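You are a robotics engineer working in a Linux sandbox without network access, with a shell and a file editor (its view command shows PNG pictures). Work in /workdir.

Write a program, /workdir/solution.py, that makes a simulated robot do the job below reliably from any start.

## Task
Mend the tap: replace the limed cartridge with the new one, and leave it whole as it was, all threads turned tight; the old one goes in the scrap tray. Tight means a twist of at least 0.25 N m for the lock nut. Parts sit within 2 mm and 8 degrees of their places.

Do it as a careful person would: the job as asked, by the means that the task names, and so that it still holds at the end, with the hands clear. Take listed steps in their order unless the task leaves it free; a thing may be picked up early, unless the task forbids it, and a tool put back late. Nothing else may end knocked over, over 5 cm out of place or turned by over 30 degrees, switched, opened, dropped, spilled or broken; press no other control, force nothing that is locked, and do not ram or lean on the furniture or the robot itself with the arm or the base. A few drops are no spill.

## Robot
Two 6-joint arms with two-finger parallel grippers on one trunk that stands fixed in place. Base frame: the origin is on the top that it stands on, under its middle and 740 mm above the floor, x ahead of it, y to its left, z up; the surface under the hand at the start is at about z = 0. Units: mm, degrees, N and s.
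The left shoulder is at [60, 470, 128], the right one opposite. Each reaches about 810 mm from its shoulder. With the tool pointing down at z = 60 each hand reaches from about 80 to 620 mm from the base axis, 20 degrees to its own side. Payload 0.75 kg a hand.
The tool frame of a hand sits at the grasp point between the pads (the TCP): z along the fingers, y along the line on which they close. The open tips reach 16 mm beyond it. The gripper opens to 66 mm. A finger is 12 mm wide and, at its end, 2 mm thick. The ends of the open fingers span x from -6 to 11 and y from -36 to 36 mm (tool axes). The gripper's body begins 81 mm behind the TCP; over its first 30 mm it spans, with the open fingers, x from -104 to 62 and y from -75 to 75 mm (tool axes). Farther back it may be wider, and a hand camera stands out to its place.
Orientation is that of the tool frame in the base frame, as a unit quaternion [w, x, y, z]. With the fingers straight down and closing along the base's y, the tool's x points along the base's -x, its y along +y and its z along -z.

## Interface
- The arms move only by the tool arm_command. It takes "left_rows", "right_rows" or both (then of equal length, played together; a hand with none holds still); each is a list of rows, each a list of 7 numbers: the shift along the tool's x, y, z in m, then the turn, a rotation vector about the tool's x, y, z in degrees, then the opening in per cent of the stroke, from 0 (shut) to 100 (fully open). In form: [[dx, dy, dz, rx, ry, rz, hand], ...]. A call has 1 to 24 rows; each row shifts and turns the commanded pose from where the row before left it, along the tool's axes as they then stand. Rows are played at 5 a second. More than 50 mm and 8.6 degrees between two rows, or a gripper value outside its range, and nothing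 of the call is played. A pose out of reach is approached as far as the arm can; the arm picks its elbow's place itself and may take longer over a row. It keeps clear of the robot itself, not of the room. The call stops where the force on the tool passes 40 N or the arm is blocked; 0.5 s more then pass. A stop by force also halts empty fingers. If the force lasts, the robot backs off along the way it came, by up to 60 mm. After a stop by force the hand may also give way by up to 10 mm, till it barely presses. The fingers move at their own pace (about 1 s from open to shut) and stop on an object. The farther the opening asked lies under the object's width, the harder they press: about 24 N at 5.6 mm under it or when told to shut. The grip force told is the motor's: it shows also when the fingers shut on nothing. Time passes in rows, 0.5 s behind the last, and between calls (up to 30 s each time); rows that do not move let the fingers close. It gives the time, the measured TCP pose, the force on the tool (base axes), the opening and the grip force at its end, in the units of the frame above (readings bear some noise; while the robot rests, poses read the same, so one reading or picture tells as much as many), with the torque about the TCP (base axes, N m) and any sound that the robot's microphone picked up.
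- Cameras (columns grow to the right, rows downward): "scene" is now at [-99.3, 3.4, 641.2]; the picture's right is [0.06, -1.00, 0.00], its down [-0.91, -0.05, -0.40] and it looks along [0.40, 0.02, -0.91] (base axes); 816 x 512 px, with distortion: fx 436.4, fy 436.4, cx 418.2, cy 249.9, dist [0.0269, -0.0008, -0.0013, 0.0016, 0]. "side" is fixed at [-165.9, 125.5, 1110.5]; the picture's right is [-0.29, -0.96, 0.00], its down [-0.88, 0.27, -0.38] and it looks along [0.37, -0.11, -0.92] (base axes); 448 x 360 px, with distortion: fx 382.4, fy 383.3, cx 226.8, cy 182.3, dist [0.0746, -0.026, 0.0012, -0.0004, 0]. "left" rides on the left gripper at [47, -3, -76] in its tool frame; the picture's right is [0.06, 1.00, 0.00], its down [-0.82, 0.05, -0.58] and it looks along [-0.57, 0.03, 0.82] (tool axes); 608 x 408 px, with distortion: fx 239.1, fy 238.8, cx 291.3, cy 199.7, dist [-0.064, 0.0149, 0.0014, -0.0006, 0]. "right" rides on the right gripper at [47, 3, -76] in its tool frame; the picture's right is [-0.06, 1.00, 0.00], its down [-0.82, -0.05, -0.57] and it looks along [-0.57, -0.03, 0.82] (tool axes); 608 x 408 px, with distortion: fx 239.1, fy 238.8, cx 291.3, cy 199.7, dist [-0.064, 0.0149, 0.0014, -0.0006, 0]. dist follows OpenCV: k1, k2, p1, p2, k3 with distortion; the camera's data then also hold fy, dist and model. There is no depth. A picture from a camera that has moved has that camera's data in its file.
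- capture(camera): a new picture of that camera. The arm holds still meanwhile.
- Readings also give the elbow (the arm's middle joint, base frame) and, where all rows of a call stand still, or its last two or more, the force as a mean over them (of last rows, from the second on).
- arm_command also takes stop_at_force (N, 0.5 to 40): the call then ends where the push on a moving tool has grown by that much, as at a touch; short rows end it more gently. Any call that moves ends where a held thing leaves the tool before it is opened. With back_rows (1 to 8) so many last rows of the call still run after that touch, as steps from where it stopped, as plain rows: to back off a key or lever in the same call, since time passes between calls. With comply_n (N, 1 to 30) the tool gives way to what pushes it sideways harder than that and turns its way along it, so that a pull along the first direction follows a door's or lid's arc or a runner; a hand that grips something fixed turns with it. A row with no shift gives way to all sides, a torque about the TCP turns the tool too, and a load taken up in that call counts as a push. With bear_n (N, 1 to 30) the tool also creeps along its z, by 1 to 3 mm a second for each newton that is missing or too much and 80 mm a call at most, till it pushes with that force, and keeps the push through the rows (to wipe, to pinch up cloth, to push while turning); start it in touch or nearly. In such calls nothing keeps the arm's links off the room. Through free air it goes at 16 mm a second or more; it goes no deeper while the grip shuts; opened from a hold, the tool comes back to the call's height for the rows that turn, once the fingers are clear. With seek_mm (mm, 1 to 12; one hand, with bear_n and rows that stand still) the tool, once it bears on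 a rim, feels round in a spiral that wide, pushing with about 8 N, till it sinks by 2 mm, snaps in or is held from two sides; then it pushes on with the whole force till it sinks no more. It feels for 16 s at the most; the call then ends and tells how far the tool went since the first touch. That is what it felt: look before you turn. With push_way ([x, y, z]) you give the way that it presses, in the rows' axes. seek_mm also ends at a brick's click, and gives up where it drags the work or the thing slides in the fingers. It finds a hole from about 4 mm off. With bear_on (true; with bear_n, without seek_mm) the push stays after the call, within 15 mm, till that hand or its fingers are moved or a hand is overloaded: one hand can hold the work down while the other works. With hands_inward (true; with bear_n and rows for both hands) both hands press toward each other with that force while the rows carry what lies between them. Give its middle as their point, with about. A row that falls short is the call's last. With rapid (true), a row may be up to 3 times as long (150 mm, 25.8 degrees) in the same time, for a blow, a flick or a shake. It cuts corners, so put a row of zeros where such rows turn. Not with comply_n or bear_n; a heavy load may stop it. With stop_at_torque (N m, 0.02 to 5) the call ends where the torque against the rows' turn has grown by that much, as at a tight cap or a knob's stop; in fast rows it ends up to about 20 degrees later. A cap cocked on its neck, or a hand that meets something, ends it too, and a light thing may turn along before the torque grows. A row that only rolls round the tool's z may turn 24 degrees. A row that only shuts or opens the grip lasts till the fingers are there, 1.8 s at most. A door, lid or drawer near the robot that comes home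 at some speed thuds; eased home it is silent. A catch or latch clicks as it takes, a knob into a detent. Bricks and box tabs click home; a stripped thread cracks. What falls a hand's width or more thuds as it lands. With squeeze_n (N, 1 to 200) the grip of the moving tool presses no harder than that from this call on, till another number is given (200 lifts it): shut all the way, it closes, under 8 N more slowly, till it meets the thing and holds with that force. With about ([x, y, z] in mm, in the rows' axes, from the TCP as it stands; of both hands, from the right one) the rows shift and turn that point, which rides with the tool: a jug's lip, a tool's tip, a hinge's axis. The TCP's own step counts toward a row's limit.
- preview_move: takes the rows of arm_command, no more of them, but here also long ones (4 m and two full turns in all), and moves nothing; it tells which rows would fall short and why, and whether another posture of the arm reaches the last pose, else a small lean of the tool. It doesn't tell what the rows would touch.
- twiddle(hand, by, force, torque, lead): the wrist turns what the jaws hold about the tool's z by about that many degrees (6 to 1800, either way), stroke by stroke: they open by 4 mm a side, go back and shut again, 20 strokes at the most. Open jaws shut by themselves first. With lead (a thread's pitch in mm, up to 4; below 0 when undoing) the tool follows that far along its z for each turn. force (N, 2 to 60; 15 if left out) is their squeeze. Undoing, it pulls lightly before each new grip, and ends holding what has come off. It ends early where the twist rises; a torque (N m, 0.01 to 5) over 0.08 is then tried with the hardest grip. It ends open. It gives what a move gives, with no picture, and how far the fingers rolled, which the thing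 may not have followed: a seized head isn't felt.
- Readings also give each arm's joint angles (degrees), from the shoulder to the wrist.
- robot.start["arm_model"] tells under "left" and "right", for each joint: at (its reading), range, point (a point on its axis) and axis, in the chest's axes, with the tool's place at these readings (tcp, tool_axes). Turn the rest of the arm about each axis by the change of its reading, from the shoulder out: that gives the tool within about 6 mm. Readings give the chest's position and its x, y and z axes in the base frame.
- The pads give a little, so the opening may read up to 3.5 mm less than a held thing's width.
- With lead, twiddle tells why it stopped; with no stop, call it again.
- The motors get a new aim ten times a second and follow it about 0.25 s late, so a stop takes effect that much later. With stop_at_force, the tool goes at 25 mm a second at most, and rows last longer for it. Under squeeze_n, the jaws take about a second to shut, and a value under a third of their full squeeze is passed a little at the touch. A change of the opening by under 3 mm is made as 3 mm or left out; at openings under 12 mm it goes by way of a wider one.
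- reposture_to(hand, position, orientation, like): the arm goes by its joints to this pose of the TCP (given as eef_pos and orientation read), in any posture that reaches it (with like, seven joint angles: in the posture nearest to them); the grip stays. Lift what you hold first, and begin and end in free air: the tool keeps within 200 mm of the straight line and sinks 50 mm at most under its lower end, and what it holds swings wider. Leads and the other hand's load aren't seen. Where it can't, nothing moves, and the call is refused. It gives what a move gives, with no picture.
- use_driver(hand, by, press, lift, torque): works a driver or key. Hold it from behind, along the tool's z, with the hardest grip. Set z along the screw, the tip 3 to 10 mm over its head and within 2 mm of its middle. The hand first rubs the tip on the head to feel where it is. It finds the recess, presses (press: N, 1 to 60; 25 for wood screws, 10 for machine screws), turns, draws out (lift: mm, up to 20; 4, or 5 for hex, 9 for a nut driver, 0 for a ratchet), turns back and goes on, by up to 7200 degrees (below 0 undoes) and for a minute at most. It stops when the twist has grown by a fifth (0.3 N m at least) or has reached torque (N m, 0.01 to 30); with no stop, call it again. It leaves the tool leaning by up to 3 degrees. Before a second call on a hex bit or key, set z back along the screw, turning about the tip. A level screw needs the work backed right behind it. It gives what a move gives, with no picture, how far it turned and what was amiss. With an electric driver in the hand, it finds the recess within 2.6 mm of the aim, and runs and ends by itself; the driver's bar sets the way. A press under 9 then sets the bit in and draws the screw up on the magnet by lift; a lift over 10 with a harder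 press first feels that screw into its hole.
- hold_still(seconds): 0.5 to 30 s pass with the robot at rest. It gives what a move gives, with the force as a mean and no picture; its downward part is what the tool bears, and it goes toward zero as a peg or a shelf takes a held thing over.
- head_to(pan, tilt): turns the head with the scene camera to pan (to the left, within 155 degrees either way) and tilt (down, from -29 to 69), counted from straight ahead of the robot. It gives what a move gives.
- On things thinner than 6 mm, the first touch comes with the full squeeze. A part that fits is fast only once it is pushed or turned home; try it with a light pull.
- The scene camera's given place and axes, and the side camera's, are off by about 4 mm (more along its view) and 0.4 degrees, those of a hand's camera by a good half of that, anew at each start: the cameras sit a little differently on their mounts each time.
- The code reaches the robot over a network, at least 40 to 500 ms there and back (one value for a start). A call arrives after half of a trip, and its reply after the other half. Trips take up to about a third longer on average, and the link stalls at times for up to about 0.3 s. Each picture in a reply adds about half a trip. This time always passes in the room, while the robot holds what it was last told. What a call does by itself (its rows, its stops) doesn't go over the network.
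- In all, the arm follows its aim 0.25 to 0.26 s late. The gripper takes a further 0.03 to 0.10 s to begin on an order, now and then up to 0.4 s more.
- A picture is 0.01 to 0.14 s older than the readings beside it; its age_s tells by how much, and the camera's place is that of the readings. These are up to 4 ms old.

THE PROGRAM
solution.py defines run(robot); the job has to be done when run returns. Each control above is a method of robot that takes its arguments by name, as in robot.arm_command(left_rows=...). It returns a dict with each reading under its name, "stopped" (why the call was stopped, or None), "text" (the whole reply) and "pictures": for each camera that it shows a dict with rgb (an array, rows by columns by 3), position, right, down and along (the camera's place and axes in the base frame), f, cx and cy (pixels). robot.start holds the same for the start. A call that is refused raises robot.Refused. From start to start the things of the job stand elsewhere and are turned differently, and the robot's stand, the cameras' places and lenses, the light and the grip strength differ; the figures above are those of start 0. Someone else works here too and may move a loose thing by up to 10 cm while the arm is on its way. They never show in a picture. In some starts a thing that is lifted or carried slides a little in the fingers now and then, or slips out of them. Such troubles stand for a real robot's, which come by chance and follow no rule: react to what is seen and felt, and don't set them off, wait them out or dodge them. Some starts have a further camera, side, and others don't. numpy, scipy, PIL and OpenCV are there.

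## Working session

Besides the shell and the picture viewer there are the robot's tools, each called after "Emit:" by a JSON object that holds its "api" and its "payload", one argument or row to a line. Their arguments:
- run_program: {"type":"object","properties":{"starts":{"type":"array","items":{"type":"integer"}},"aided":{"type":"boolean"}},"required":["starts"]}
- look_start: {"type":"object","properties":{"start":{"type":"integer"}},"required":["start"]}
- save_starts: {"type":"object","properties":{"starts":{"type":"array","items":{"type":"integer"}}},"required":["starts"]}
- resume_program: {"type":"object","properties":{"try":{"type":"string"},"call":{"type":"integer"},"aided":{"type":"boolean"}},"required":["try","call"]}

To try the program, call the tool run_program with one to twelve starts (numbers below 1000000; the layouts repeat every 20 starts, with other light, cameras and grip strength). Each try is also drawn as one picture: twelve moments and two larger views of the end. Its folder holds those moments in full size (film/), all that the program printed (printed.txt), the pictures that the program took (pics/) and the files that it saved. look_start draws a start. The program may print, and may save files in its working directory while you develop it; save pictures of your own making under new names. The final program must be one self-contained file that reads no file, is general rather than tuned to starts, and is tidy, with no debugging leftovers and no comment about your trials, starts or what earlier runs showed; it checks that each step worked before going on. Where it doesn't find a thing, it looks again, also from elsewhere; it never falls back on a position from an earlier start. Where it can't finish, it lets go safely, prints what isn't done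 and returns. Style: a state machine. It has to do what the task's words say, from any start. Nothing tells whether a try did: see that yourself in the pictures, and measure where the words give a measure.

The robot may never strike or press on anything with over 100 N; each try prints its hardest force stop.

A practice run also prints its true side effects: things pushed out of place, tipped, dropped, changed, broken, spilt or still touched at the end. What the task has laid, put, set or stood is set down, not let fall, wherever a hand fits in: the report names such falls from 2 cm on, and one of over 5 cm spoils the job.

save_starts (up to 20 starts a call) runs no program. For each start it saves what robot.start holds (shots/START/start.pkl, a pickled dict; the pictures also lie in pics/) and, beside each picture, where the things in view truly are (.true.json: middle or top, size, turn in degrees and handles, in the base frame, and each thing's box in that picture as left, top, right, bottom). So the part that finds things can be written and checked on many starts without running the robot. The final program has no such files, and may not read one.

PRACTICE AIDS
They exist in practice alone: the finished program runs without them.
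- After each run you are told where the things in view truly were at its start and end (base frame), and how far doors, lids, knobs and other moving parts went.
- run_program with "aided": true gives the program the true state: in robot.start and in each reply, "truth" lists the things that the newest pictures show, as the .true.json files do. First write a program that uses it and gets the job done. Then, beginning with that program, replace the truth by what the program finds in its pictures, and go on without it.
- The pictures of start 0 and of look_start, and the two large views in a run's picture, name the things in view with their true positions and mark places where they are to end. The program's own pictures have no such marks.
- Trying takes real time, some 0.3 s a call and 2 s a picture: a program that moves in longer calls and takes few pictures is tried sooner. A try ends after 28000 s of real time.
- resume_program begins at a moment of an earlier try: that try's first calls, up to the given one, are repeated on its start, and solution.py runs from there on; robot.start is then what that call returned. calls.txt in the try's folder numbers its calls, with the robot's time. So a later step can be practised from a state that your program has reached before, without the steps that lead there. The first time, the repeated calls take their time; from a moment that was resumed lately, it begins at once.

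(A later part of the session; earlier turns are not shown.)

```bash
cd /workdir && cat src/c_*.py
```

```text
# ---------------------------------------------------------------- one arm

STROKE = 66.0
TIPS = 16.0          # how far the fingers reach beyond the TCP
TRAVEL = 182.0       # TCP height at which the hand and its load clear the tap
ROLL_LIMIT = 160.0
FRICTION_PLAY = np.array([0.32, 0.50, 0.40, 0.06, 0.06, 0.28])   # command lead that a joint needs to move
JOINT_GIVE = np.array([0.72, 0.72, 0.72, 1.4, 1.4, 4.0])        # degrees for each N m
CAMERA_MOUNT = {"left": nudge([47.0, -2.7, -75.65, -28.1, -26.48, 83.59]),
                "right": nudge([47.0, 2.75, -75.1, -26.93, -28.55, 90.2])}
MOUNT_PLAY = np.array([1.2, 1.2, 2.5, 0.25, 0.25, 0.25])


class Trouble(Exception):
    """A step that did not work."""


def finger_points(opening):
    """Corners of the two tapering fingers at several heights (tool frame)."""
    return np.array([[[x, side * y, TIPS - up] for up in range(0, 98, 12)
                      for x in (-5 - 0.13 * up, 10 + 0.32 * up) for y in (opening / 2, opening / 2 + 3 + 0.42 * up)]
                     for side in (-1, 1)])


def hand_points(opening):
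    """Points round the fingers, the camera and the gripper's body (tool frame)."""
    body = [[x, y, -81.0] for x in np.linspace(-104, 72, 8) for y in np.linspace(-75, 75, 7)]
    camera = [[x, y, -62.0] for x in (40, 72) for y in (-22, 22)]
    return np.vstack([*finger_points(opening), body, camera])


class Hand:
    """An arm that is told true poses: it makes up for joint offsets and friction."""

    def __init__(self, robot, side):
        self.robot, self.side = robot, side
        self.arm = Kinematics(robot.start["arm_model"][side], np.array(robot.start["chest position"]))
        self.offsets = np.zeros(6)
        self.mount = CAMERA_MOUNT[side]
        self.fingers = None   # a picture of the open fingers, and their edges in it
        self.doubt = 12.0     # how far the height of what its camera sees may be off
        self.load = None
        self.read(robot.start)
        self.lead = np.zeros(6)
        self.opening = min(STROKE, self.width + 0.5)

    def read(self, reply):
        def value(name):
            return np.array(reply[f"{self.side}_{name}"], float)

        self.reply = reply
        w, x, y, z = value("orientation")
        told = frame(value("eef_pos"), Rotation.from_quat([x, y, z, w]).as_matrix())
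        angles = value("joint angles")[self.arm.used]
        jacobian, left = self.arm.linear(angles, told)
        weight = np.array([8.0, 8, 8, 20, 20, 20])
        self.q = angles + np.linalg.lstsq(np.vstack([jacobian * weight[:, None], 25 * np.eye(6)]),
                                          np.r_[left * weight, np.zeros(6)], rcond=None)[0]
        self.force, self.moment = value("force"), value("moment")
        self.width = float(value("gripper_width"))

    @property
    def pose(self):
        return self.arm.pose(self.q + self.offsets)

    @property
    def position(self):
        return self.pose[:3, 3]

    def felt_lead(self):
        """How far each joint's command lies ahead of the joint, from the motors' torque."""
        _, points, axes = self.arm.chain(self.q)
        torque = (axes * (np.cross((points[4] - points) / 1000, self.force) + self.moment)).sum(1)
        return -JOINT_GIVE * torque

    def reckon(self, lead):
        """Trust a reckoned lead, within the friction's play, unless the torque shows a push."""
        felt = self.felt_lead()
        self.lead = np.where(np.abs(felt) > FRICTION_PLAY + 0.6, felt, np.clip(lead, -FRICTION_PLAY, FRICTION_PLAY))

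    def look(self):
        view = View(self.robot.capture(camera=self.side)["pictures"][self.side], self.pose @ self.mount)
        view.q = self.q
        for finger in finger_points(self.width - 2):
            corners = view.project(finger[finger[:, 2] > -60], self.mount)
            cv2.fillConvexPoly(view.free, cv2.convexHull(corners.astype(np.int32)), 0)
        return view

    def mount_errors(self, change, scale=0.5):
        """How badly a change of the camera's mount fits the fingers' edges and the mount's play."""
        view, edges = self.fingers
        errors = edge_errors(view, CAMERA_MOUNT[self.side] @ nudge(change), edges)
        return np.r_[tempered(errors, scale), 0.4 * change / MOUNT_PLAY]

    def find_mount(self):
        """Find out how the camera sits on the hand, from where it sees the open fingers."""
        self.grip(STROKE)
        view, change = self.look(), np.zeros(6)
        for reach in (14, 6, 2.5):
            self.fingers = view, finger_edges(view, CAMERA_MOUNT[self.side] @ nudge(change), reach)
            change = least_squares(self.mount_errors, change, args=(reach / 4,)).x
        self.mount = CAMERA_MOUNT[self.side] @ nudge(change)

    def joints_for(self, goal):
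        """Joint readings for a true pose, with the wrist's roll in its range; None if out of reach."""
        q = self.q + self.offsets
        swing = wrap(heading(goal[:3, 3] - self.arm.shoulder) - heading(self.position - self.arm.shoulder))
        turn = wrap(yaw_of(goal) - yaw_of(self.pose))
        q[0] += swing * np.sign(self.arm.axes[0, 2])
        q[5] = wrap(q[5] + (turn - swing) * np.sign(self.arm.axes[5, 2]))
        q = self.arm.solve(goal, q)
        return None if q is None or q[2] < 14 else q - self.offsets

    def reaches(self, goal):
        """Whether the hand gets to the goal, and can come down to it, without leaning and with roll to spare."""
        joints = [self.joints_for(shifted(goal, z * UP)) for z in (0, 45)]
        return all(q is not None and abs(q[5]) < ROLL_LIMIT for q in joints)

    def joints_leaning(self, goal):
        """Joint readings for the goal, with the tool leaning outwards by as little as it takes to get there."""
        axis = np.cross(unit(heading(goal[:3, 3] - self.arm.shoulder)), UP)
        for lean in range(0, 31, 2):
            q = self.joints_for(frame(goal[:3, 3], rot(lean * axis) @ goal[:3, :3]))
            if q is not None:
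                return q
        return None

    def path(self, goals, step):
        """Joint readings along straight lines through the goals."""
        q, pose, path = self.q, self.pose, []
        for goal in goals:
            end = self.joints_leaning(goal)
            if end is None:
                raise Trouble("a place is out of reach")
            shift = goal[:3, 3] - pose[:3, 3]
            count = max(1, math.ceil(norm(shift) / step), math.ceil(np.abs(end - q).max() / 6.0))
            for i in range(1, count + 1):
                between = q + (end - q) * i / count
                axes = self.arm.pose(between + self.offsets)[:3, :3]
                straight = self.arm.solve(frame(pose[:3, 3] + shift * i / count, axes), between + self.offsets)
                path.append(between if straight is None else straight - self.offsets)
            q, pose = end, goal
        return path

    def send(self, rows, opening=None, **options):
        """Play rows, and then move the fingers if an opening is given. Returns why it stopped, if it did."""
        rows = [[*map(float, row), float(100 * self.opening / STROKE)] for row in rows]
        if opening is not None:
            self.opening = float(min(STROKE, opening))
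            rows += [[0.0] * 6 + [100 * self.opening / STROKE]] * 2
        self.read(self.robot.arm_command(**{f"{self.side}_rows": rows}, **options))
        self.lead = self.felt_lead()
        if self.load is not None and self.width < 3:
            raise Trouble(f"the {self.load.name} slipped out of the fingers")
        return self.reply["stopped"] or next((name for name in self.reply if "out of reach" in name), None)

    def play(self, commands, **options):
        """Play joint commands as rows."""
        aim, rows, reached = self.q + self.lead, [], []
        for command in commands:
            for parts in itertools.count(1):
                stations = [aim + (command - aim) * i / parts for i in range(parts + 1)]
                steps = [inv(self.arm.pose(a)) @ self.arm.pose(b) for a, b in zip(stations, stations[1:])]
                if all(norm(s[:3, 3]) < 49 and norm(rotvec(s[:3, :3])) < 8.5 for s in steps):
                    break
            rows += [[*(s[:3, 3] / 1000), *rotvec(s[:3, :3])] for s in steps]
            reached += stations[1:]
            aim = command
        for first in range(0, len(rows), 24):
            stopped = self.send(rows[first:first + 24], **options)
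            if stopped:
                return stopped
        self.lead = aim - self.q
        return None

    def move(self, *goals, step=30.0, **options):
        """Go through the goals, each joint's command leading it by its friction. Returns why it stopped."""
        start, mark, way = self.q, self.q.copy(), np.zeros(6)
        lead, commands = np.clip(self.lead, -FRICTION_PLAY, FRICTION_PLAY), []
        for q in self.path(goals, step):
            moves = np.abs(q - mark) > 0.04
            way[moves], mark[moves] = np.sign(q - mark)[moves], q[moves]
            commands.append(q + np.where(way == 0, lead, way * FRICTION_PLAY))
        stopped = self.play(commands, **options)
        if not stopped:
            followed = (self.q - start) * way > 0.03
            self.reckon(self.lead + 0.6 * followed * (way * FRICTION_PLAY - self.lead))
        return stopped

    def feel(self, goal, force=12.0, step=8.0):
        """Go slowly to the goal. Returns whether it got there without touching; friction alone stops it but once."""
        for attempt in range(4):
            before = self.position
            if not self.move(goal, step=step, stop_at_force=force):
                return True
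            if attempt and norm(self.position - before) < 5:
                break
        return False

    def aimed(self, q, point, aim):
        """The command for the joints q, with the wrist, which has little friction, steering a point over the aim."""
        pose, points, axes = self.arm.chain(q + self.offsets)
        tip = apply(pose, point)
        sway = np.radians(np.cross(axes[3:5], tip - points[3:5]))[:, :2].T
        command = q + self.lead
        command[3:5] = q[3:5] + np.linalg.solve(sway, (aim - tip)[:2])
        return command

    def lower(self, aim, point=(0, 0, 0)):
        """Let a point of the tool sink to the aim in small steps. Returns whether it got there without resting."""
        behind, free = 0.0, min(self.force[2], 8.0)
        for step in range(30):
            tip = apply(self.pose, point)
            drop = np.clip(tip[2] - aim[2], 0, 2.5)
            if drop < 0.7 and (step > 1 or norm((tip - aim)[:2]) < 0.6):
                return True
            q = self.arm.solve(shifted(self.pose, -drop * UP), self.q + self.offsets)
            if q is None or self.play([self.aimed(q - self.offsets, point, aim)] * 2):
                break
            sunk = tip[2] - apply(self.pose, point)[2]
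            behind = max(0.0, behind + drop - sunk)
            if behind > 9 or (behind > 2.5 and sunk < 0.6 and self.force[2] > free + 5):
                break
        return False

    def grope(self, aim, point, radius, twist):
        """Rub a point of the tool lightly round the aim in a spiral, and roll the wrist there and back."""
        commands = []
        for i in range(1, 24):
            q = self.q + [0, 0, 0, 0, 0, twist * math.sin(2 * math.pi * i / 23)]
            commands.append(self.aimed(q, point, aim + radius * min(i / 16, (23 - i) / 7) * unit(52 * i)))
        self.play(commands, bear_n=1.8)
        self.lead = np.clip(self.felt_lead(), -FRICTION_PLAY - 0.4, FRICTION_PLAY + 0.4)

    def rise(self, z=TRAVEL):
        """Go straight up to that height."""
        goal = at_height(self.pose, z)
        if z - self.position[2] > 8 and self.move(shifted(self.pose, 6 * UP), goal, step=10):
            raise Trouble("the hand is held down")

    def travel(self, goal):
        """Rise, and go across to a goal at the travelling height or higher."""
        self.rise()
        if self.move(goal, goal):
            raise Trouble("the hand was stopped on its way")

    def bear(self, force, depth, **options):
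        """Creep down, by about that depth at the most, till the tool presses with that force."""
        self.send([[0.0] * 6] * min(24, 2 + math.ceil(depth / 3)), bear_n=force, **options)

    def roll(self, by, rate, **options):
        """Turn the wrist, clockwise as seen from above. Returns why it stopped, if it did."""
        count = math.ceil(abs(by) / rate)
        for first in range(0, count, 24):
            stopped = self.send([[0, 0, 0, 0, 0, by / count]] * min(24, count - first), **options)
            if stopped:
                return stopped
        return None

    def grip(self, opening):
        """Move the fingers. Before they take or let go, the command's lead is taken back, lest the arm creep on."""
        command = self.q if 0 in (opening, self.opening) else self.q + self.lead
        self.play([command], opening=opening)
        self.reckon(command - self.q)
```

```bash
cd /workdir && cat src/d_*.py src/e_*.py
```

```text
# ---------------------------------------------------------------- the parts and how they look


@dataclass(eq=False)
class Part:
    """A part of the tap. Its frame is under its middle, and lies as the tap's does when the part is in place."""

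    name: str
    radius: float
    height: float
    seat: float              # height of its foot when it is in place
    catch: float             # height of its foot where it may catch on the way there
    grip: float              # height of the TCP over its foot when it is held
    width: float             # what the gripper reads then
    shape: tuple = None      # its outer wall, and the circles of its bore from the top down, as (radius, height)
    dots: tuple = None       # distance and height of its red and blue dot; the red one is towards y
    handle: float = 0.0      # how far a handle stands out against x
    place: str = "tap"       # tap, loose on the tap, hand, table or tray
    pose: np.ndarray = None  # in the base frame, when it is not in a hand
    held: np.ndarray = None  # in the tool frame, when it is

    def grasp(self, turn=0.0):
        """The tool's pose in the part's frame, with the part in the middle of the pads."""
        return pointing_down([0, 0, self.grip], 180 + turn) @ frame([-1.5, 0, 0])

    def footprint(self):
        handle = [[-x, y, 15.0] for x in np.arange(20, self.handle + 1, 14) for y in (-9, 9)]
        return np.vstack([circle(self.radius, 0.0, 12), *handle])


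def tap_parts():
    """Lever, dome cover, lock nut, pressure ring, limed cartridge and new cartridge."""
    dome = ([(26.85, 0), (26.5, 28.4), (25.6, 31.3), (24.8, 33.8), (23.3, 35.7)],
            [(12.9, 39.2), (12.9, 32.3), (24.75, 0)])
    nut = ([(23.7, 0), (23.7, 29), (22.7, 30)], [(12.66, 30), (20.85, 0)])
    ring = ([(17.25, 0), (17.25, 8.7)], [(12.6, 8.7), (12.6, 0)])
    return [Part("lever", 22, 33, 115.7, 133, 20.5, 43, dots=(9.75, 26.5), handle=90),
            Part("dome cover", 27, 39, 76.4, 108, 31, 53, shape=dome),
            Part("lock nut", 24, 30, 78, 90, 24, 47, shape=nut),
            Part("pressure ring", 17.5, 9, 95, 114.6, 19.5, 34, shape=ring),
            Part("limed cartridge", 17.5, 80, 54, 91, 62, 22.6, dots=(16, 61.6)),
            Part("new cartridge", 17.5, 80, 54, 91, 62, 22.6, dots=(16, 61.6), place="table")]


def flat_grid(centre, half, pitch):
    """Points of a level square round the centre; x goes with the columns and y with the rows."""
    span = np.arange(-half, half + pitch / 2, pitch)
    x, y = np.meshgrid(span, span)
    return np.stack([x, y, 0 * x], -1) + centre


DOT_RADIUS = 2.2


def tinted_spots(view, camera, grid):
    """For red and for blue: that tint on a level grid, and its dot-sized blobs as (strength, row, column)."""
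    pixels = view.project(grid, camera)
    red, green, blue = (sample(part, pixels) + 4 for part in (view.red, view.green, view.blue))
    tints = np.array([red - np.maximum(green, blue), blue - np.maximum(red, green)]) / (red + green + blue)
    size, spots = DOT_RADIUS / norm(grid[0, 1] - grid[0, 0]), []
    for tint in np.maximum(tints, 0) * view.inside(pixels, 1):
        blob = blurred(tint, 0.5 * size) - blurred(tint, 1.3 * size)
        peaks = np.argwhere((blob == cv2.dilate(blob, np.ones((9, 9)))) & (blob > 0.025))
        spots.append([(blob[r, c], r, c) for r, c in peaks])
    return tints, spots


def find_dots(view, camera, centre, apart, reach):
    """The pixels of a red and a blue dot on a level face near the centre; None if they are not there."""
    def paired(red, blue):
        if abs(norm(red - blue) / apart - 1) > 0.2:
            return False
        from_blue = norm(grid - blue, axis=2) / DOT_RADIUS
        face = (norm(grid - (red + blue) / 2, axis=2) < 0.65 * apart) & (from_blue > 1.5)
        plain, bluest = np.percentile(tints[1][face], [40, 96])
        return bluest - plain < 0.5 * (tints[1][from_blue < 0.6].mean() - plain)

    grid = flat_grid(centre, reach + apart / 2 + 2 * DOT_RADIUS, max(0.25, reach / 200))
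    tints, (reds, blues) = tinted_spots(view, camera, grid)
    pairs = [(min(a[0], b[0]) + 0.2 * (a[0] + b[0]), a, b) for a in reds for b in blues
             if paired(grid[a[1:]], grid[b[1:]])]
    if not pairs:
        return None
    found = []
    for tint, (_, r, c) in zip(tints, max(pairs)[1:]):
        middle = grid[r, c]
        for _ in range(3):
            near = norm(grid - middle, axis=2) < 1.35 * DOT_RADIUS
            top = np.percentile(tint[near], 85)
            weight = np.clip(tint - 0.35 * top, 0, 0.3 * top) * near
            middle = (grid * weight[..., None]).sum((0, 1)) / (weight.sum() + 1e-9)
        found.append(view.project(middle, camera))
    return np.array(found)


def shows_a_dot(view, part, reach):
    """Whether at least one of the part's dots is within reach of where it should be."""
    apart, level = part.dots
    grid = flat_grid(level * UP, apart + reach, 0.25)
    _, spots = tinted_spots(view, inv(part.pose) @ view.pose, grid)
    return any(norm(grid[spot[1:]] - [0, side * apart / 2, level]) < reach
               for side, same in zip((1, -1), spots) for spot in same)


def outline(shape, eye, count=60):
    """Points on the outline of a turned part (its frame), their tangents, and which of them the eye sees."""
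    wall, bore = shape
    radial = circle(1.0, 0.0, count)
    r, z = np.array(wall, float).T
    k = ((r - (radial @ eye)[:, None]) / (eye[2] - z)).argmax(1)
    points, seen = [radial * r[k, None] + UP * z[k, None]], [np.ones(count, bool)]
    for i, (radius, height) in enumerate(bore):
        points.append(circle(radius, height, count))
        seen.append(np.ones(count, bool))
        for opening, level in bore[:i]:
            passing = points[-1] + (eye - points[-1]) * (level - height) / (eye[2] - height)
            seen[-1] &= norm(passing[:, :2], axis=1) < opening - 0.5
    return np.vstack(points), np.tile(np.cross(radial, UP), (len(points), 1)), np.concatenate(seen)


def contrast(view, pixels, across, sigma):
    """How sharply the colour changes across the outline at these pixels."""
    du, dv = view.slopes(sigma)
    flat = pixels.reshape(-1, pixels.shape[-2], 2).astype(np.float32)
    du, dv = (cv2.remap(part, flat, None, cv2.INTER_LINEAR).reshape(*pixels.shape[:-1], 3) for part in (du, dv))
    return norm(du * across[..., :1] + dv * across[..., 1:], axis=-1) * view.inside(pixels, 2)


def search_outline(view, camera, shape, pose, reach, pitch):
    """Shift a part within reach along its three axes: the poses' shifts, and how well its outline lies on edges."""
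    local = inv(pose) @ camera
    points, tangents, seen = outline(shape, local[:3, 3], 40)
    spans = [pitch * np.arange(-(far // pitch), far // pitch + 1) for far in reach]
    shifts = np.stack(np.meshgrid(*spans), -1).reshape(-1, 1, 3)
    pixels, across = across_outline(view, local, points[seen] + shifts, tangents[seen])
    before, sharp, after = (contrast(view, pixels + by * across, across, 1.0) for by in (-2.5, 0.0, 2.5))
    return shifts[:, 0], (np.maximum(0, sharp - 0.4 * (before + after)) / (sharp + 0.25)).mean(1)


def fit_outline(view, camera, shape, pose, leeway):
    """Draw a part's pose to its edges in the picture; leeway is how far each of its six values may be off.

    Returns the pose and the share of the outline that lies on edges.
    """
    change = np.zeros(6)
    for reach in (4.0, 2.5, 1.5):
        local = inv(pose @ nudge(change)) @ camera
        points, tangents, seen = outline(shape, local[:3, 3])
        start, across = across_outline(view, local, points, tangents)
        steps = np.arange(-reach - 0.25, reach + 0.3, 0.25)
        sharp = contrast(view, start[:, None] + steps[None, :, None] * across[:, None], across[:, None], 0.8)
        sharp = gaussian_filter1d(sharp, 1.5, axis=1)
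        peaks = (sharp[:, 1:-1] > sharp[:, :-2]) & (sharp[:, 1:-1] >= sharp[:, 2:]) & (sharp[:, 1:-1] > 0.12)
        k = (peaks * np.sqrt(sharp[:, 1:-1]) * (1.5 - (steps[1:-1] / reach) ** 2)).argmax(1) + 1
        good = peaks.any(1) & seen
        weight = np.minimum(1.0, sharp[np.arange(len(k)), k] / 0.8)[:, None]
        edges = points[good], (start + steps[k, None] * across)[good], (across * weight)[good]
        change = least_squares(
            lambda x: np.r_[tempered(edge_errors(view, inv(pose @ nudge(x)) @ camera, edges), 0.5), x / leeway], change).x
    pose = pose @ nudge(change)
    return pose, np.sum(np.abs(edge_errors(view, inv(pose) @ camera, edges)) < 0.7) / max(1, seen.sum())


def looks_like(view, camera, part, pose):
    """Whether the top of a round thing at that pose has the part's colour: brass, black or bright metal."""
    radius, height = part.shape[1][0]
    top = view.project(circle(radius + 2.3, height), inv(pose) @ camera)
    around = view.project(circle(part.radius + 12, 0), inv(pose) @ camera)
    brass = np.median(sample(view.blueness, top)) < -0.22
    black = np.percentile(sample(view.grey, top), 70) < 0.6 * np.percentile(sample(view.grey, around), 70)
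    return {"lock nut": brass, "pressure ring": black and not brass}.get(part.name, not brass)


def sight_dots(view, camera, part, guess, reach, doubt):
    """A part's pose from its dots; their distance tells its height, where the guess may be off by doubt."""
    apart, level = part.dots
    local = inv(guess) @ camera
    pixels = find_dots(view, local, level * UP, apart, reach)
    if pixels is None:
        return None
    red, blue = view.on_level(pixels, level, local)
    depth = local[2, 3] - level
    blur = 0.3 * depth / norm(pixels[0] - pixels[1])
    higher = depth * (1 - apart / norm(red - blue))
    if abs(higher) > 3.5 * math.hypot(doubt, blur):
        return None
    red, blue = view.on_level(pixels, level + higher * doubt ** 2 / (doubt ** 2 + blur ** 2), local)
    return guess @ turned((red + blue) / 2 - level * UP, heading(red - blue) - 90)


def sight_round(view, camera, part, guess, reach, doubt, tilts=(0,)):
    """A round part's pose from its outline; tilts about its y are tried, and refined if there are several."""
    pitch = max(0.7, min(1.6, reach / 7))
    best = 0.0, guess
    for tilt in tilts:
        pose = guess @ frame(part.grip * UP, rot([0, tilt, 0])) @ frame(-part.grip * UP)
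        shifts, scores = search_outline(view, camera, part.shape, pose, (reach, reach, min(4, 1.5 * doubt)), pitch)
        if scores.max() > best[0]:
            best = scores.max(), pose @ frame(shifts[scores.argmax()])
    leeway = np.array([3, 3, doubt, 0.5, 2.0 if len(tilts) > 1 else 0.3, 0.1])
    pose, share = fit_outline(view, camera, part.shape, best[1], leeway)
    sight_round.info = round(float(best[0]), 2), round(float(share), 2), bool(looks_like(view, camera, part, pose))
    return pose if best[0] > 0.24 and share > 0.45 else None


def sight(view, camera, part, guess, reach, doubt):
    """The pose of an upright part near the guess, in the frame that the camera's pose is given in; or None."""
    return (sight_dots if part.dots else sight_round)(view, camera, part, guess, reach, doubt)


def cartridge_tilt(view, camera, part, pose):
    """Tilt the new cartridge about the line of its dots till the foot's edge lies where its blue ends."""
    best = -np.inf, pose
    for tilt in np.arange(-16, 16.1, 0.4):
        tilted = pose @ frame(part.dots[1] * UP, rot([0, tilt, 0])) @ frame(-part.dots[1] * UP)
        local = inv(tilted) @ camera
        edge = circle(1.0, 0.0, 72)
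        edge = edge[edge @ unit(heading(local[:3, 3])) > 0.6]
        inner, outer = (sample(view.vividness, view.project(edge * (part.radius + by), local)) for by in (-1.2, 1.2))
        best = max(best, ((inner - outer).mean(), tilted), key=lambda entry: entry[0])
    return best[1]


# ---------------------------------------------------------------- the table

TRAY_HALF = (79.0, 69.0)
TRAY_RIM = 30.0
TRAY_FLOOR = 4.0
LEAFLET_HALF = 210.0


def box_distance(points, half):
    """Distance in plan from a box round the origin; negative inside."""
    excess = np.abs(points[..., :2]) - half
    return norm(np.maximum(excess, 0), axis=-1) + np.minimum(excess.max(-1), 0)


def best_box(evidence, grid, half, weigh, yaws):
    """The pose of the box whose template fits the evidence best, and its score."""
    pitch = grid[0, 1, 0] - grid[0, 0, 0]
    patch = flat_grid(np.zeros(3), pitch * math.ceil((norm(half) + 20) / pitch), pitch)
    best = -np.inf, None
    for yaw in yaws:
        template = weigh(box_distance(patch @ rot([0, 0, yaw]), half)).astype(np.float32)
        score = cv2.filter2D(evidence.astype(np.float32), -1, template / template[template > 0].sum(),
                             borderType=cv2.BORDER_CONSTANT)
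        if score.max() > best[0]:
            best = score.max(), frame(grid.reshape(-1, 3)[score.argmax()] * [1, 1, 0], rot([0, 0, yaw]))
    return best[1], best[0]


def find_tap(view):
    """The tap's pose, from its blue plate; its spout is on the robot's side."""
    grid = flat_grid(np.array([280.0, 0.0, PLATE_TOP]), 450, 3)
    pixels = view.project(grid)
    blue = (sample(view.blueness, pixels) > 0.15) & view.shows(pixels)
    tap, score = best_box(blue, grid, PLATE_HALF, lambda d: (np.abs(d + 9) < 8) - 0.7 * (np.abs(d - 8) < 6),
                          range(-40, 41, 5))
    tracked = track_plate(view, inv(tap) @ view.pose, 2) if score > 0.4 else None
    if tracked is None:
        return None
    change = least_squares(
        lambda x: edge_errors(view, inv(tap @ nudge([x[0], x[1], 0, 0, 0, x[2]])) @ view.pose, tracked[0]),
        np.zeros(3), loss="soft_l1").x
    return tap @ nudge([change[0], change[1], 0, 0, 0, change[2]])


def find_leaflet(view, tap):
    """The pose of the leaflet's foot, a straight step from table to white paper behind the tap."""
    light = np.log(blurred(view.grey, 0.8) + 10)
    back, along = np.meshgrid(np.arange(50, 330, 2.0), np.arange(-400, 401, 5.0), indexing="ij")
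    best = 0.05, None
    for yaw in np.arange(-40, 40.5, 1.0):
        turned = tap @ frame(axes=rot([0, 0, yaw]))
        pixels = view.project(apply(turned, np.stack([back, along, 0 * back], -1)))
        level = sample(light, pixels)
        front = np.maximum(np.roll(level, 4, 0), np.roll(level, 12, 0))
        step = np.clip(np.roll(level, -4, 0) - front, -0.1, 0.15) * view.shows(pixels)
        step = np.minimum(step, np.clip(np.roll(level, -3, 0) - np.roll(level, 1, 0), -0.1, 0.15))
        score = cv2.blur(step, (int(2 * LEAFLET_HALF / 5), 3), borderType=cv2.BORDER_CONSTANT)[12:-4]
        if score.max() > best[0]:
            k = score.argmax()
            best = score.max(), turned @ frame([back[12:-4].flat[k], along[12:-4].flat[k], 0])
    return best[1]


def find_tray(view, centre, reach):
    """The red tray's pose, from as much of it as the picture shows."""
    grid = flat_grid(np.array([*centre[:2], TRAY_RIM - 4]), reach + 110, 3)
    pixels = view.project(grid)
    red = np.where(sample(view.redness, pixels) > 0.15, 1.0, -1.0) * view.shows(pixels)
    tray, score = best_box(red, grid, TRAY_HALF, lambda d: np.clip(-d / 3, -1, 1) * (d < 18), range(-90, 90, 6))
    return tray if score > 0.15 else None


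def find_blue_cartridge(view, centre, reach, possible):
    """The place of the new cartridge, by its vivid blue, among the possible places."""
    grid = flat_grid(np.array([*centre[:2], 10.0]), reach, 2)
    pixels = view.project(grid)
    vivid = np.clip(sample(view.vividness, pixels) - 0.1, 0, 0.25) * sample(view.blue, pixels)
    score = blurred(vivid * view.shows(pixels), 5) * possible(grid * [1, 1, 0])
    find_blue_cartridge.score = score.max() / np.median(view.grey)
    if score.max() < 0.04 * np.median(view.grey):
        return None
    return grid.reshape(-1, 3)[score.argmax()] * [1, 1, 0]


class Table:
    """What stands on the table, and where there is room."""

    def __init__(self, tap, leaflet, tray, parts, shoulders):
        self.tap, self.leaflet, self.tray, self.parts = tap, leaflet, tray, parts
        self.shoulders = shoulders
        self.litter = []

    def blocks(self, without):
        """The things as boxes: pose, half sides, rounding, height, and how far they lean back for each mm of it."""
        top = max([91.0] + [part.seat + part.height for part in self.parts if part.place == "tap"])
        yield self.tap, PLATE_HALF, 0, 11, 0
        yield self.tap, (0, 0), 28, top, 0
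        yield self.tap @ frame([-57, 0, 0]), (52, 0), 11, 72, 0
        yield self.leaflet @ frame([100, 0, 0]), (100, LEAFLET_HALF + 8), 0, 270, 0.5
        yield frame(), (0, 0), 55, 700, 0
        for shoulder in self.shoulders:
            yield frame(shoulder * [1, 1, 0]), (0, 0), 140, 130, 0
        for place in self.litter:
            yield frame(place), (0, 0), 25, 40, 0
        if without != "tray":
            yield self.tray, np.subtract(TRAY_HALF, 10), 10, TRAY_RIM, 0
        for part in self.parts:
            if part is not without and part.place == "table":
                yield part.pose, (0, 0), part.radius, part.height, 0
                if part.handle:
                    yield part.pose @ frame([-part.handle / 2, 0, 0]), (part.handle / 2, 9), 0, part.height, 0

    def gap(self, points, without=None):
        """How far each point is from the nearest thing."""
        gaps = []
        for pose, half, rounding, height, lean in self.blocks(without):
            local = apply(inv(at_height(pose, 0)), points)
            local[..., 0] -= lean * local[..., 2]
            gaps.append(np.maximum(box_distance(local, half) - rounding, local[..., 2] - height))
        return np.min(gaps, axis=0)

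    def room_for_hand(self, pose, opening, without=None):
        return self.gap(apply(pose, hand_points(opening)), without).min()

    def free_spot(self, part, grips, turns=(0,)):
        """Where to stand a part so that each (hand, tool pose on the part) gets at it; turns are from the tap's."""
        spots = flat_grid(self.tap[:3, 3] * [0.5, 1, 0] + [120, 0, 0], 360, 12).reshape(-1, 3)
        cost = norm(spots - self.tap[:3, 3], axis=1)
        for hand, _ in grips:
            reach = norm((spots - hand.arm.shoulder)[:, :2], axis=1)
            cost += 1.5 * np.maximum(0, reach - 400) + 3 * np.maximum(0, 240 - reach) + 1e4 * (reach > 590)
        keep = (cost < 1e4) & (spots[:, 0] > 60) & (self.gap(spots, part) > part.radius)
        spots, cost = spots[keep], cost[keep]
        ways = [turned((0, 0, 0), yaw_of(self.tap) + turn) for turn in turns]
        points = hand_points(part.width + 18)
        rooms = np.array([[self.gap(apply(way @ grip, points) + spots[:, None], part).min(1) for way in ways]
                          for _, grip in grips])
        around = self.gap(apply(ways[0], part.footprint()) + spots[:, None], part).min(1)
        room = np.minimum(around - 6, rooms.max(1).min(0))
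        cost += 5 * np.maximum(0, 32 - room) + 3 * np.maximum(0, 55 - around) + 1.5 * np.maximum(0, 170 - spots[:, 0])
        for k in np.argsort(cost):
            poses = [shifted(ways[way], spots[k]) for way in np.minimum(rooms[:, :, k], 32).argmax(1)]
            if room[k] > 8 and all(hand.reaches(pose @ grip) for pose, (hand, grip) in zip(poses, grips)):
                return poses[0]
        raise Trouble(f"there is no room for the {part.name}")
```

```bash
cd /workdir && sed -n 1,300p src/f_job.py
```

```text
# ---------------------------------------------------------------- the job

SURVEY_VIEWS = ((0, 200, 0, 0), (-45, 188, 50, -15), (-90, 188, 0, 0), (-135, 188, 50, -15),
                (-180, 212, -20, 5), (-180, 185, 0, 0))     # yaw, height, step back and lean of the hand
SEARCH_ROUND = ((0, 0), (85, 0), (-85, 0), (0, 120), (0, -120), (110, 110), (-110, 110), (-110, -110), (110, -110))
TURNS = (0, 30, -30, 60, -60, 90, -90, 135, -135, 180)
WRIST_SWING = 150.0     # the wrist rolls from this far on one side to as far on the other
THREAD_START = 82.0     # height of the nut's foot where its thread begins to take
THREAD_LENGTH = 700.0   # the nut turns by more than this before it is tight
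TIGHT = 0.42            # N m beyond the wrist's friction
TIGHT_AT_LEAST = 0.32   # accepted where the fingers slip on the nut before that
RETRIES = 6


def calibrate(hand, sightings, tap):
    """Fit the hand's joint offsets and camera mount to (view, plate's edges, lever's dots). Returns the tap's pose."""
    def softened(pixels):
        return pixels / (1 + np.abs(pixels) / 0.6) ** 0.5

    def errors(x):
        to_tap, mount = inv(tap @ turned([*x[12:14], 0], x[14])), CAMERA_MOUNT[hand.side] @ nudge(x[6:12])
        dots = x[15:].reshape(2, 3)
        terms = [x[:6] / 2, 2 * hand.mount_errors(x[6:12]), x[12:14] / 6, x[14:15] / 0.7, (dots - usual).ravel() / 4]
        for view, edges, pixels in sightings:
            camera = to_tap @ hand.arm.pose(view.q + x[:6]) @ mount
            terms.append(softened(edge_errors(view, camera, edges)))
            if pixels is not None:
                terms.append(softened(3 * (view.project(dots, camera) - pixels).ravel()))
        return np.concatenate(terms)

    usual = np.array([[0, 5, 142.2], [0, -5, 142.2]])
    change = inv(CAMERA_MOUNT[hand.side]) @ hand.mount
    x = np.r_[hand.offsets, change[:3, 3], rotvec(change[:3, :3]), np.zeros(3), usual.ravel()]
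    x = least_squares(errors, x).x
    hand.offsets, hand.mount = x[:6], CAMERA_MOUNT[hand.side] @ nudge(x[6:12])
    calibrate.x = x; calibrate.res = np.median(np.abs(errors(x)))
    return tap @ turned([*x[12:14], 0], x[14])


class Job:
    """The state machine. Each state is a method that does one step, checks it and returns the next state."""

    def __init__(self, robot):
        self.robot = robot
        self.hands = [Hand(robot, "left"), Hand(robot, "right")]
        self.worker, self.helper = self.hands
        self.hand = self.worker
        self.parts = tap_parts()
        self.lever, self.dome, self.nut, self.ring, self.old, self.new = self.parts
        covers = self.parts[:4]
        self.plan = ([(part, "table") for part in covers] + [(self.old, "tray"), (self.new, "tap")]
                     + [(part, "tap") for part in reversed(covers)])
        self.table = self.axis = None
        self.scene = View(robot.start["pictures"]["scene"])
        self.threaded = True
        self.wound = 0.0      # how far the nut has been screwed on
        self.failures = 0

    @property
    def part(self):
        return self.plan[0][0]

    def run(self):
        state = self.look_round
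        while state is not None:
            try:
                state = state()
            except (Trouble, self.robot.Refused) as trouble:
                self.failures += 1
                print(f"Setback: {trouble}.")
                if state == self.give_up:
                    return
                state = self.recover if self.failures <= RETRIES else self.give_up

    # ------------------------------------------------------------ finding the bearings

    def look_round(self):
        """Find the tap, the leaflet, the tray and the new cartridge with the head's camera."""
        for pan, tilt in ((0, 60), (25, 55), (-25, 55), (0, 45), (0, 68), (None, None)):
            view = self.scene
            tap = find_tap(view)
            leaflet = None if tap is None else find_leaflet(view, tap)
            tray = find_tray(view, [250, 0], 400)
            if leaflet is not None and tray is not None:
                self.table = Table(tap, leaflet, tray, self.parts[:5], [hand.arm.shoulder for hand in self.hands])
                place = find_blue_cartridge(view, tap[:3, 3], 380, lambda spots: self.table.gap(spots + 8 * UP) > 3)
                if place is not None:
                    self.new.pose, self.table.parts = frame(place), self.parts
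                    self.worker, self.helper = sorted(self.hands, key=lambda h: norm(h.arm.shoulder - tap[:3, 3]))
                    self.hand = self.worker
                    return self.survey
            if pan is not None:
                for hand in self.hands:
                    self.stand_aside(hand)
                self.robot.head_to(pan=pan, tilt=tilt)
                self.scene = View(self.robot.capture(camera="scene")["pictures"]["scene"])
        raise Trouble("the tap, the tray or the new cartridge is not to be seen")

    def stand_aside(self, hand):
        side = np.sign(hand.arm.shoulder[1])
        goal = pointing_down(at_height(frame(hand.arm.shoulder), 290)[:3, 3] + [250, 0, 0], -45 * side)
        if norm(hand.position - goal[:3, 3]) > 80:
            hand.travel(goal)

    def survey(self):
        """Look at the tap from several sides, to learn where the working hand truly is."""
        hand, table = self.worker, self.table
        self.stand_aside(self.helper)
        for each in self.hands:
            each.find_mount()
        tap, sightings = table.tap, []
        for yaw, z, back, lean in SURVEY_VIEWS:
            goal = tap @ pointing_down(z * UP - back * unit(yaw), yaw, lean)
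            if hand.joints_leaning(goal) is None:
                continue
            hand.travel(goal)
            view = hand.look()
            tracked = track_plate(view, inv(tap) @ view.pose, 24 if len(sightings) > 1 else 44)
            if tracked is not None:
                edges, camera = tracked
                sightings.append((view, edges, find_dots(view, camera, 142 * UP, self.lever.dots[0], 10)))
                tap = calibrate(hand, sightings, table.tap)
        if len(sightings) < 4:
            raise Trouble("the hand's camera does not find the tap")
        correction = tap @ inv(table.tap)
        table.tap, table.leaflet, table.tray = tap, correction @ table.leaflet, correction @ table.tray
        self.new.pose = correction @ self.new.pose
        self.axis, hand.doubt = tap, 2.5
        return self.choose

    def seated(self, part):
        return self.axis @ frame(part.seat * UP)

    def sight_on_tap(self, part, foot):
        """Look from just above at a part whose foot should be at that height on the tap."""
        hand = self.worker
        goal = self.table.tap @ pointing_down(max(foot + part.height + 24, 150) * UP, 180)
        hand.rise(goal[2, 3])
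        hand.move(goal, goal, step=15)
        view = hand.look()
        return sight(view, view.pose, part, self.axis @ frame(foot * UP), 4, 2.5)

    def find_axis(self, cartridge):
        """The dots of the cartridge in the tap show its axis where the parts go on."""
        pose = self.sight_on_tap(cartridge, cartridge.seat)
        if pose is None or abs(pose[2, 3] - self.seated(cartridge)[2, 3]) > 3:
            return False
        self.axis = turned(pose[:3, 3] * [1, 1, 0], yaw_of(self.table.tap))
        return abs(wrap(yaw_of(pose) - yaw_of(self.axis))) < 7

    # ------------------------------------------------------------ choosing what comes next

    def choose(self):
        """The next state follows from where the part in turn is and where it has to go."""
        if not self.plan:
            return self.finish
        part, goal = self.plan[0]
        if part.place == goal:
            print(f"The {part.name} is {'in' if goal == 'tray' else 'on'} the {goal}.")
            self.plan.pop(0)
            self.failures = 0
            return self.choose
        if part.place == "hand":
            return {"table": self.park, "tray": self.scrap, "tap": self.fit}[goal]
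        if part.place == "table":
            return self.fetch
        return self.unscrew if part is self.nut and self.threaded else self.pull

    def recover(self):
        """Find out what the hand holds, and get it into free air."""
        if self.axis is None:
            return self.look_round
        hand = self.hand
        if hand.load is not None and hand.width < 3:
            part, hand.load = hand.load, None
            part.pose, part.place = at_height(levelled(hand.pose @ part.held), 0), "table"
        if hand.load is None:
            hand.grip(max(hand.opening, hand.width + 14))
        hand.rise()
        return self.choose

    def finish(self):
        for hand in self.hands:
            self.stand_aside(hand)
        print("The tap is mended.")

    def give_up(self):
        """Stand what is held on the table, clear the hands away and tell what is left."""
        left = ", ".join(f"{part.name} to the {goal}" for part, goal in self.plan)
        print(f"Not done: {left}.")
        hand = self.hand
        try:
            if hand.load is not None and hand.width >= 3:
                self.set_down(self.table.free_spot(hand.load, [(hand, inv(hand.load.held))]))
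        finally:
            hand.load = None
            hand.grip(STROKE)
        for hand in self.hands:
            self.stand_aside(hand)

    # ------------------------------------------------------------ taking parts

    def close_on(self, part, pose):
        """Shut the fingers on the part at that pose, and check that they have it."""
        hand = self.hand
        hand.grip(0)
        if abs(hand.width - part.width) > 3:
            raise Trouble(f"the fingers missed the {part.name}")
        part.held = inv(hand.pose) @ pose
        part.held[1, 3] = 0.0

    def reach_round(self, part, goal):
        """Bring the open fingers round a part on the tap."""
        hand = self.hand
        hand.grip(part.width + 18)
        if norm((hand.position - goal[:3, 3])[:2]) > 30:
            hand.travel(at_height(goal, TRAVEL))
        if hand.position[2] > goal[2, 3] + 20:
            hand.move(at_height(goal, max(goal[2, 3] + 35, 150)), step=15)
            clear = hand.feel(shifted(goal, 6 * UP))
        else:
            clear = not hand.move(goal)
        if not (clear and hand.lower(goal[:3, 3])):
            raise Trouble(f"the fingers ran into the {part.name}")

    def pull(self):
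        """Lift a loose part off the tap."""
        hand, part = self.hand, self.part
        if part is self.ring and self.old.place == "tap":
            self.find_axis(self.old)
        pose = self.seated(part) if part.pose is None else part.pose
        self.reach_round(part, pose @ part.grasp())
        self.close_on(part, pose)
        hand.load = part
        clear = shifted(hand.pose, (part.catch - pose[2, 3] + 8) * UP)
        if not hand.feel(clear, force=16, step=5):
            hand.load = None
            self.threaded |= part is self.nut
            raise Trouble(f"the {part.name} does not come off")
        if part is self.ring and self.came_along(self.old, hand.pose @ part.held @ inv(pose)):
            hand.bear(3, 36)
            hand.load, part.grip = None, part.grip + 1.5
            raise Trouble("the cartridge came up with the ring")
        part.place, part.pose = "hand", None
        hand.rise()
        return self.choose

    def came_along(self, cartridge, lift):
        """Whether the cartridge's dots are seen where they would be if it had been lifted too."""
        view = self.hand.look()
        guess = lift @ self.seated(cartridge)
        pose = sight_dots(view, view.pose, cartridge, guess, 4, 4)
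        return pose is not None and norm((pose - guess)[:3, 3]) < 6 and abs(wrap(yaw_of(pose) - yaw_of(guess))) < 20

    def wrist_at(self, angle, z):
        """The pose on the tap's axis at that height, with the wrist's roll at that angle."""
        hand = self.hand
        goal = self.axis @ pointing_down(z * UP, -90)
        sense = np.sign(hand.arm.axes[5, 2])
        return goal @ frame(axes=rot([0, 0, -sense * (angle - hand.joints_for(goal)[5])]))

    def regrip_nut(self, angle, foot):
        """Open, roll the wrist to that angle and take the nut again."""
        hand, nut = self.hand, self.nut
        goal = self.wrist_at(angle, foot + nut.grip)
        if hand.position[2] < goal[2, 3] + 20:
            hand.grip(nut.width + 18)
            hand.roll(-np.sign(hand.arm.axes[5, 2]) * (angle - hand.q[5]), 23)
        self.reach_round(nut, goal)
        self.close_on(nut, self.axis @ frame(foot * UP))

    def unscrew(self):
        """Turn the lock nut off its thread in strokes of the wrist."""
        hand, nut = self.hand, self.nut
        self.find_axis(self.new if self.new.place == "tap" else self.old)
        for stroke in range(5):
            self.regrip_nut(WRIST_SWING * -np.sign(hand.arm.axes[5, 2]), min(nut.seat + stroke, THREAD_START))
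            if stroke == 0:
                hand.roll(-40, 4)
            hand.roll(-2 * WRIST_SWING + 40 * (stroke == 0), 16)
        hand.grip(nut.width + 18)
        nut.pose, self.threaded = self.axis @ frame(THREAD_START * UP), False
        return self.pull

    def hover(self, place, yaw):
        """Bring the hand's camera over a place. Returns the picture, or None if the hand cannot get there."""
        hand = self.hand
        for turn in TURNS:
            goal = pointing_down([*place[:2], TRAVEL], yaw + turn) @ frame([-26, 0, 0])
            q = hand.joints_leaning(goal)
            if q is not None and abs(q[5]) < ROLL_LIMIT and self.table.room_for_hand(goal, STROKE) > 12:
                hand.travel(goal)
                return hand.look()
        return None

    def glimpse(self, view, part):
        """The likeliest place of a part anywhere in the picture, or None."""
        def possible(spots):
```

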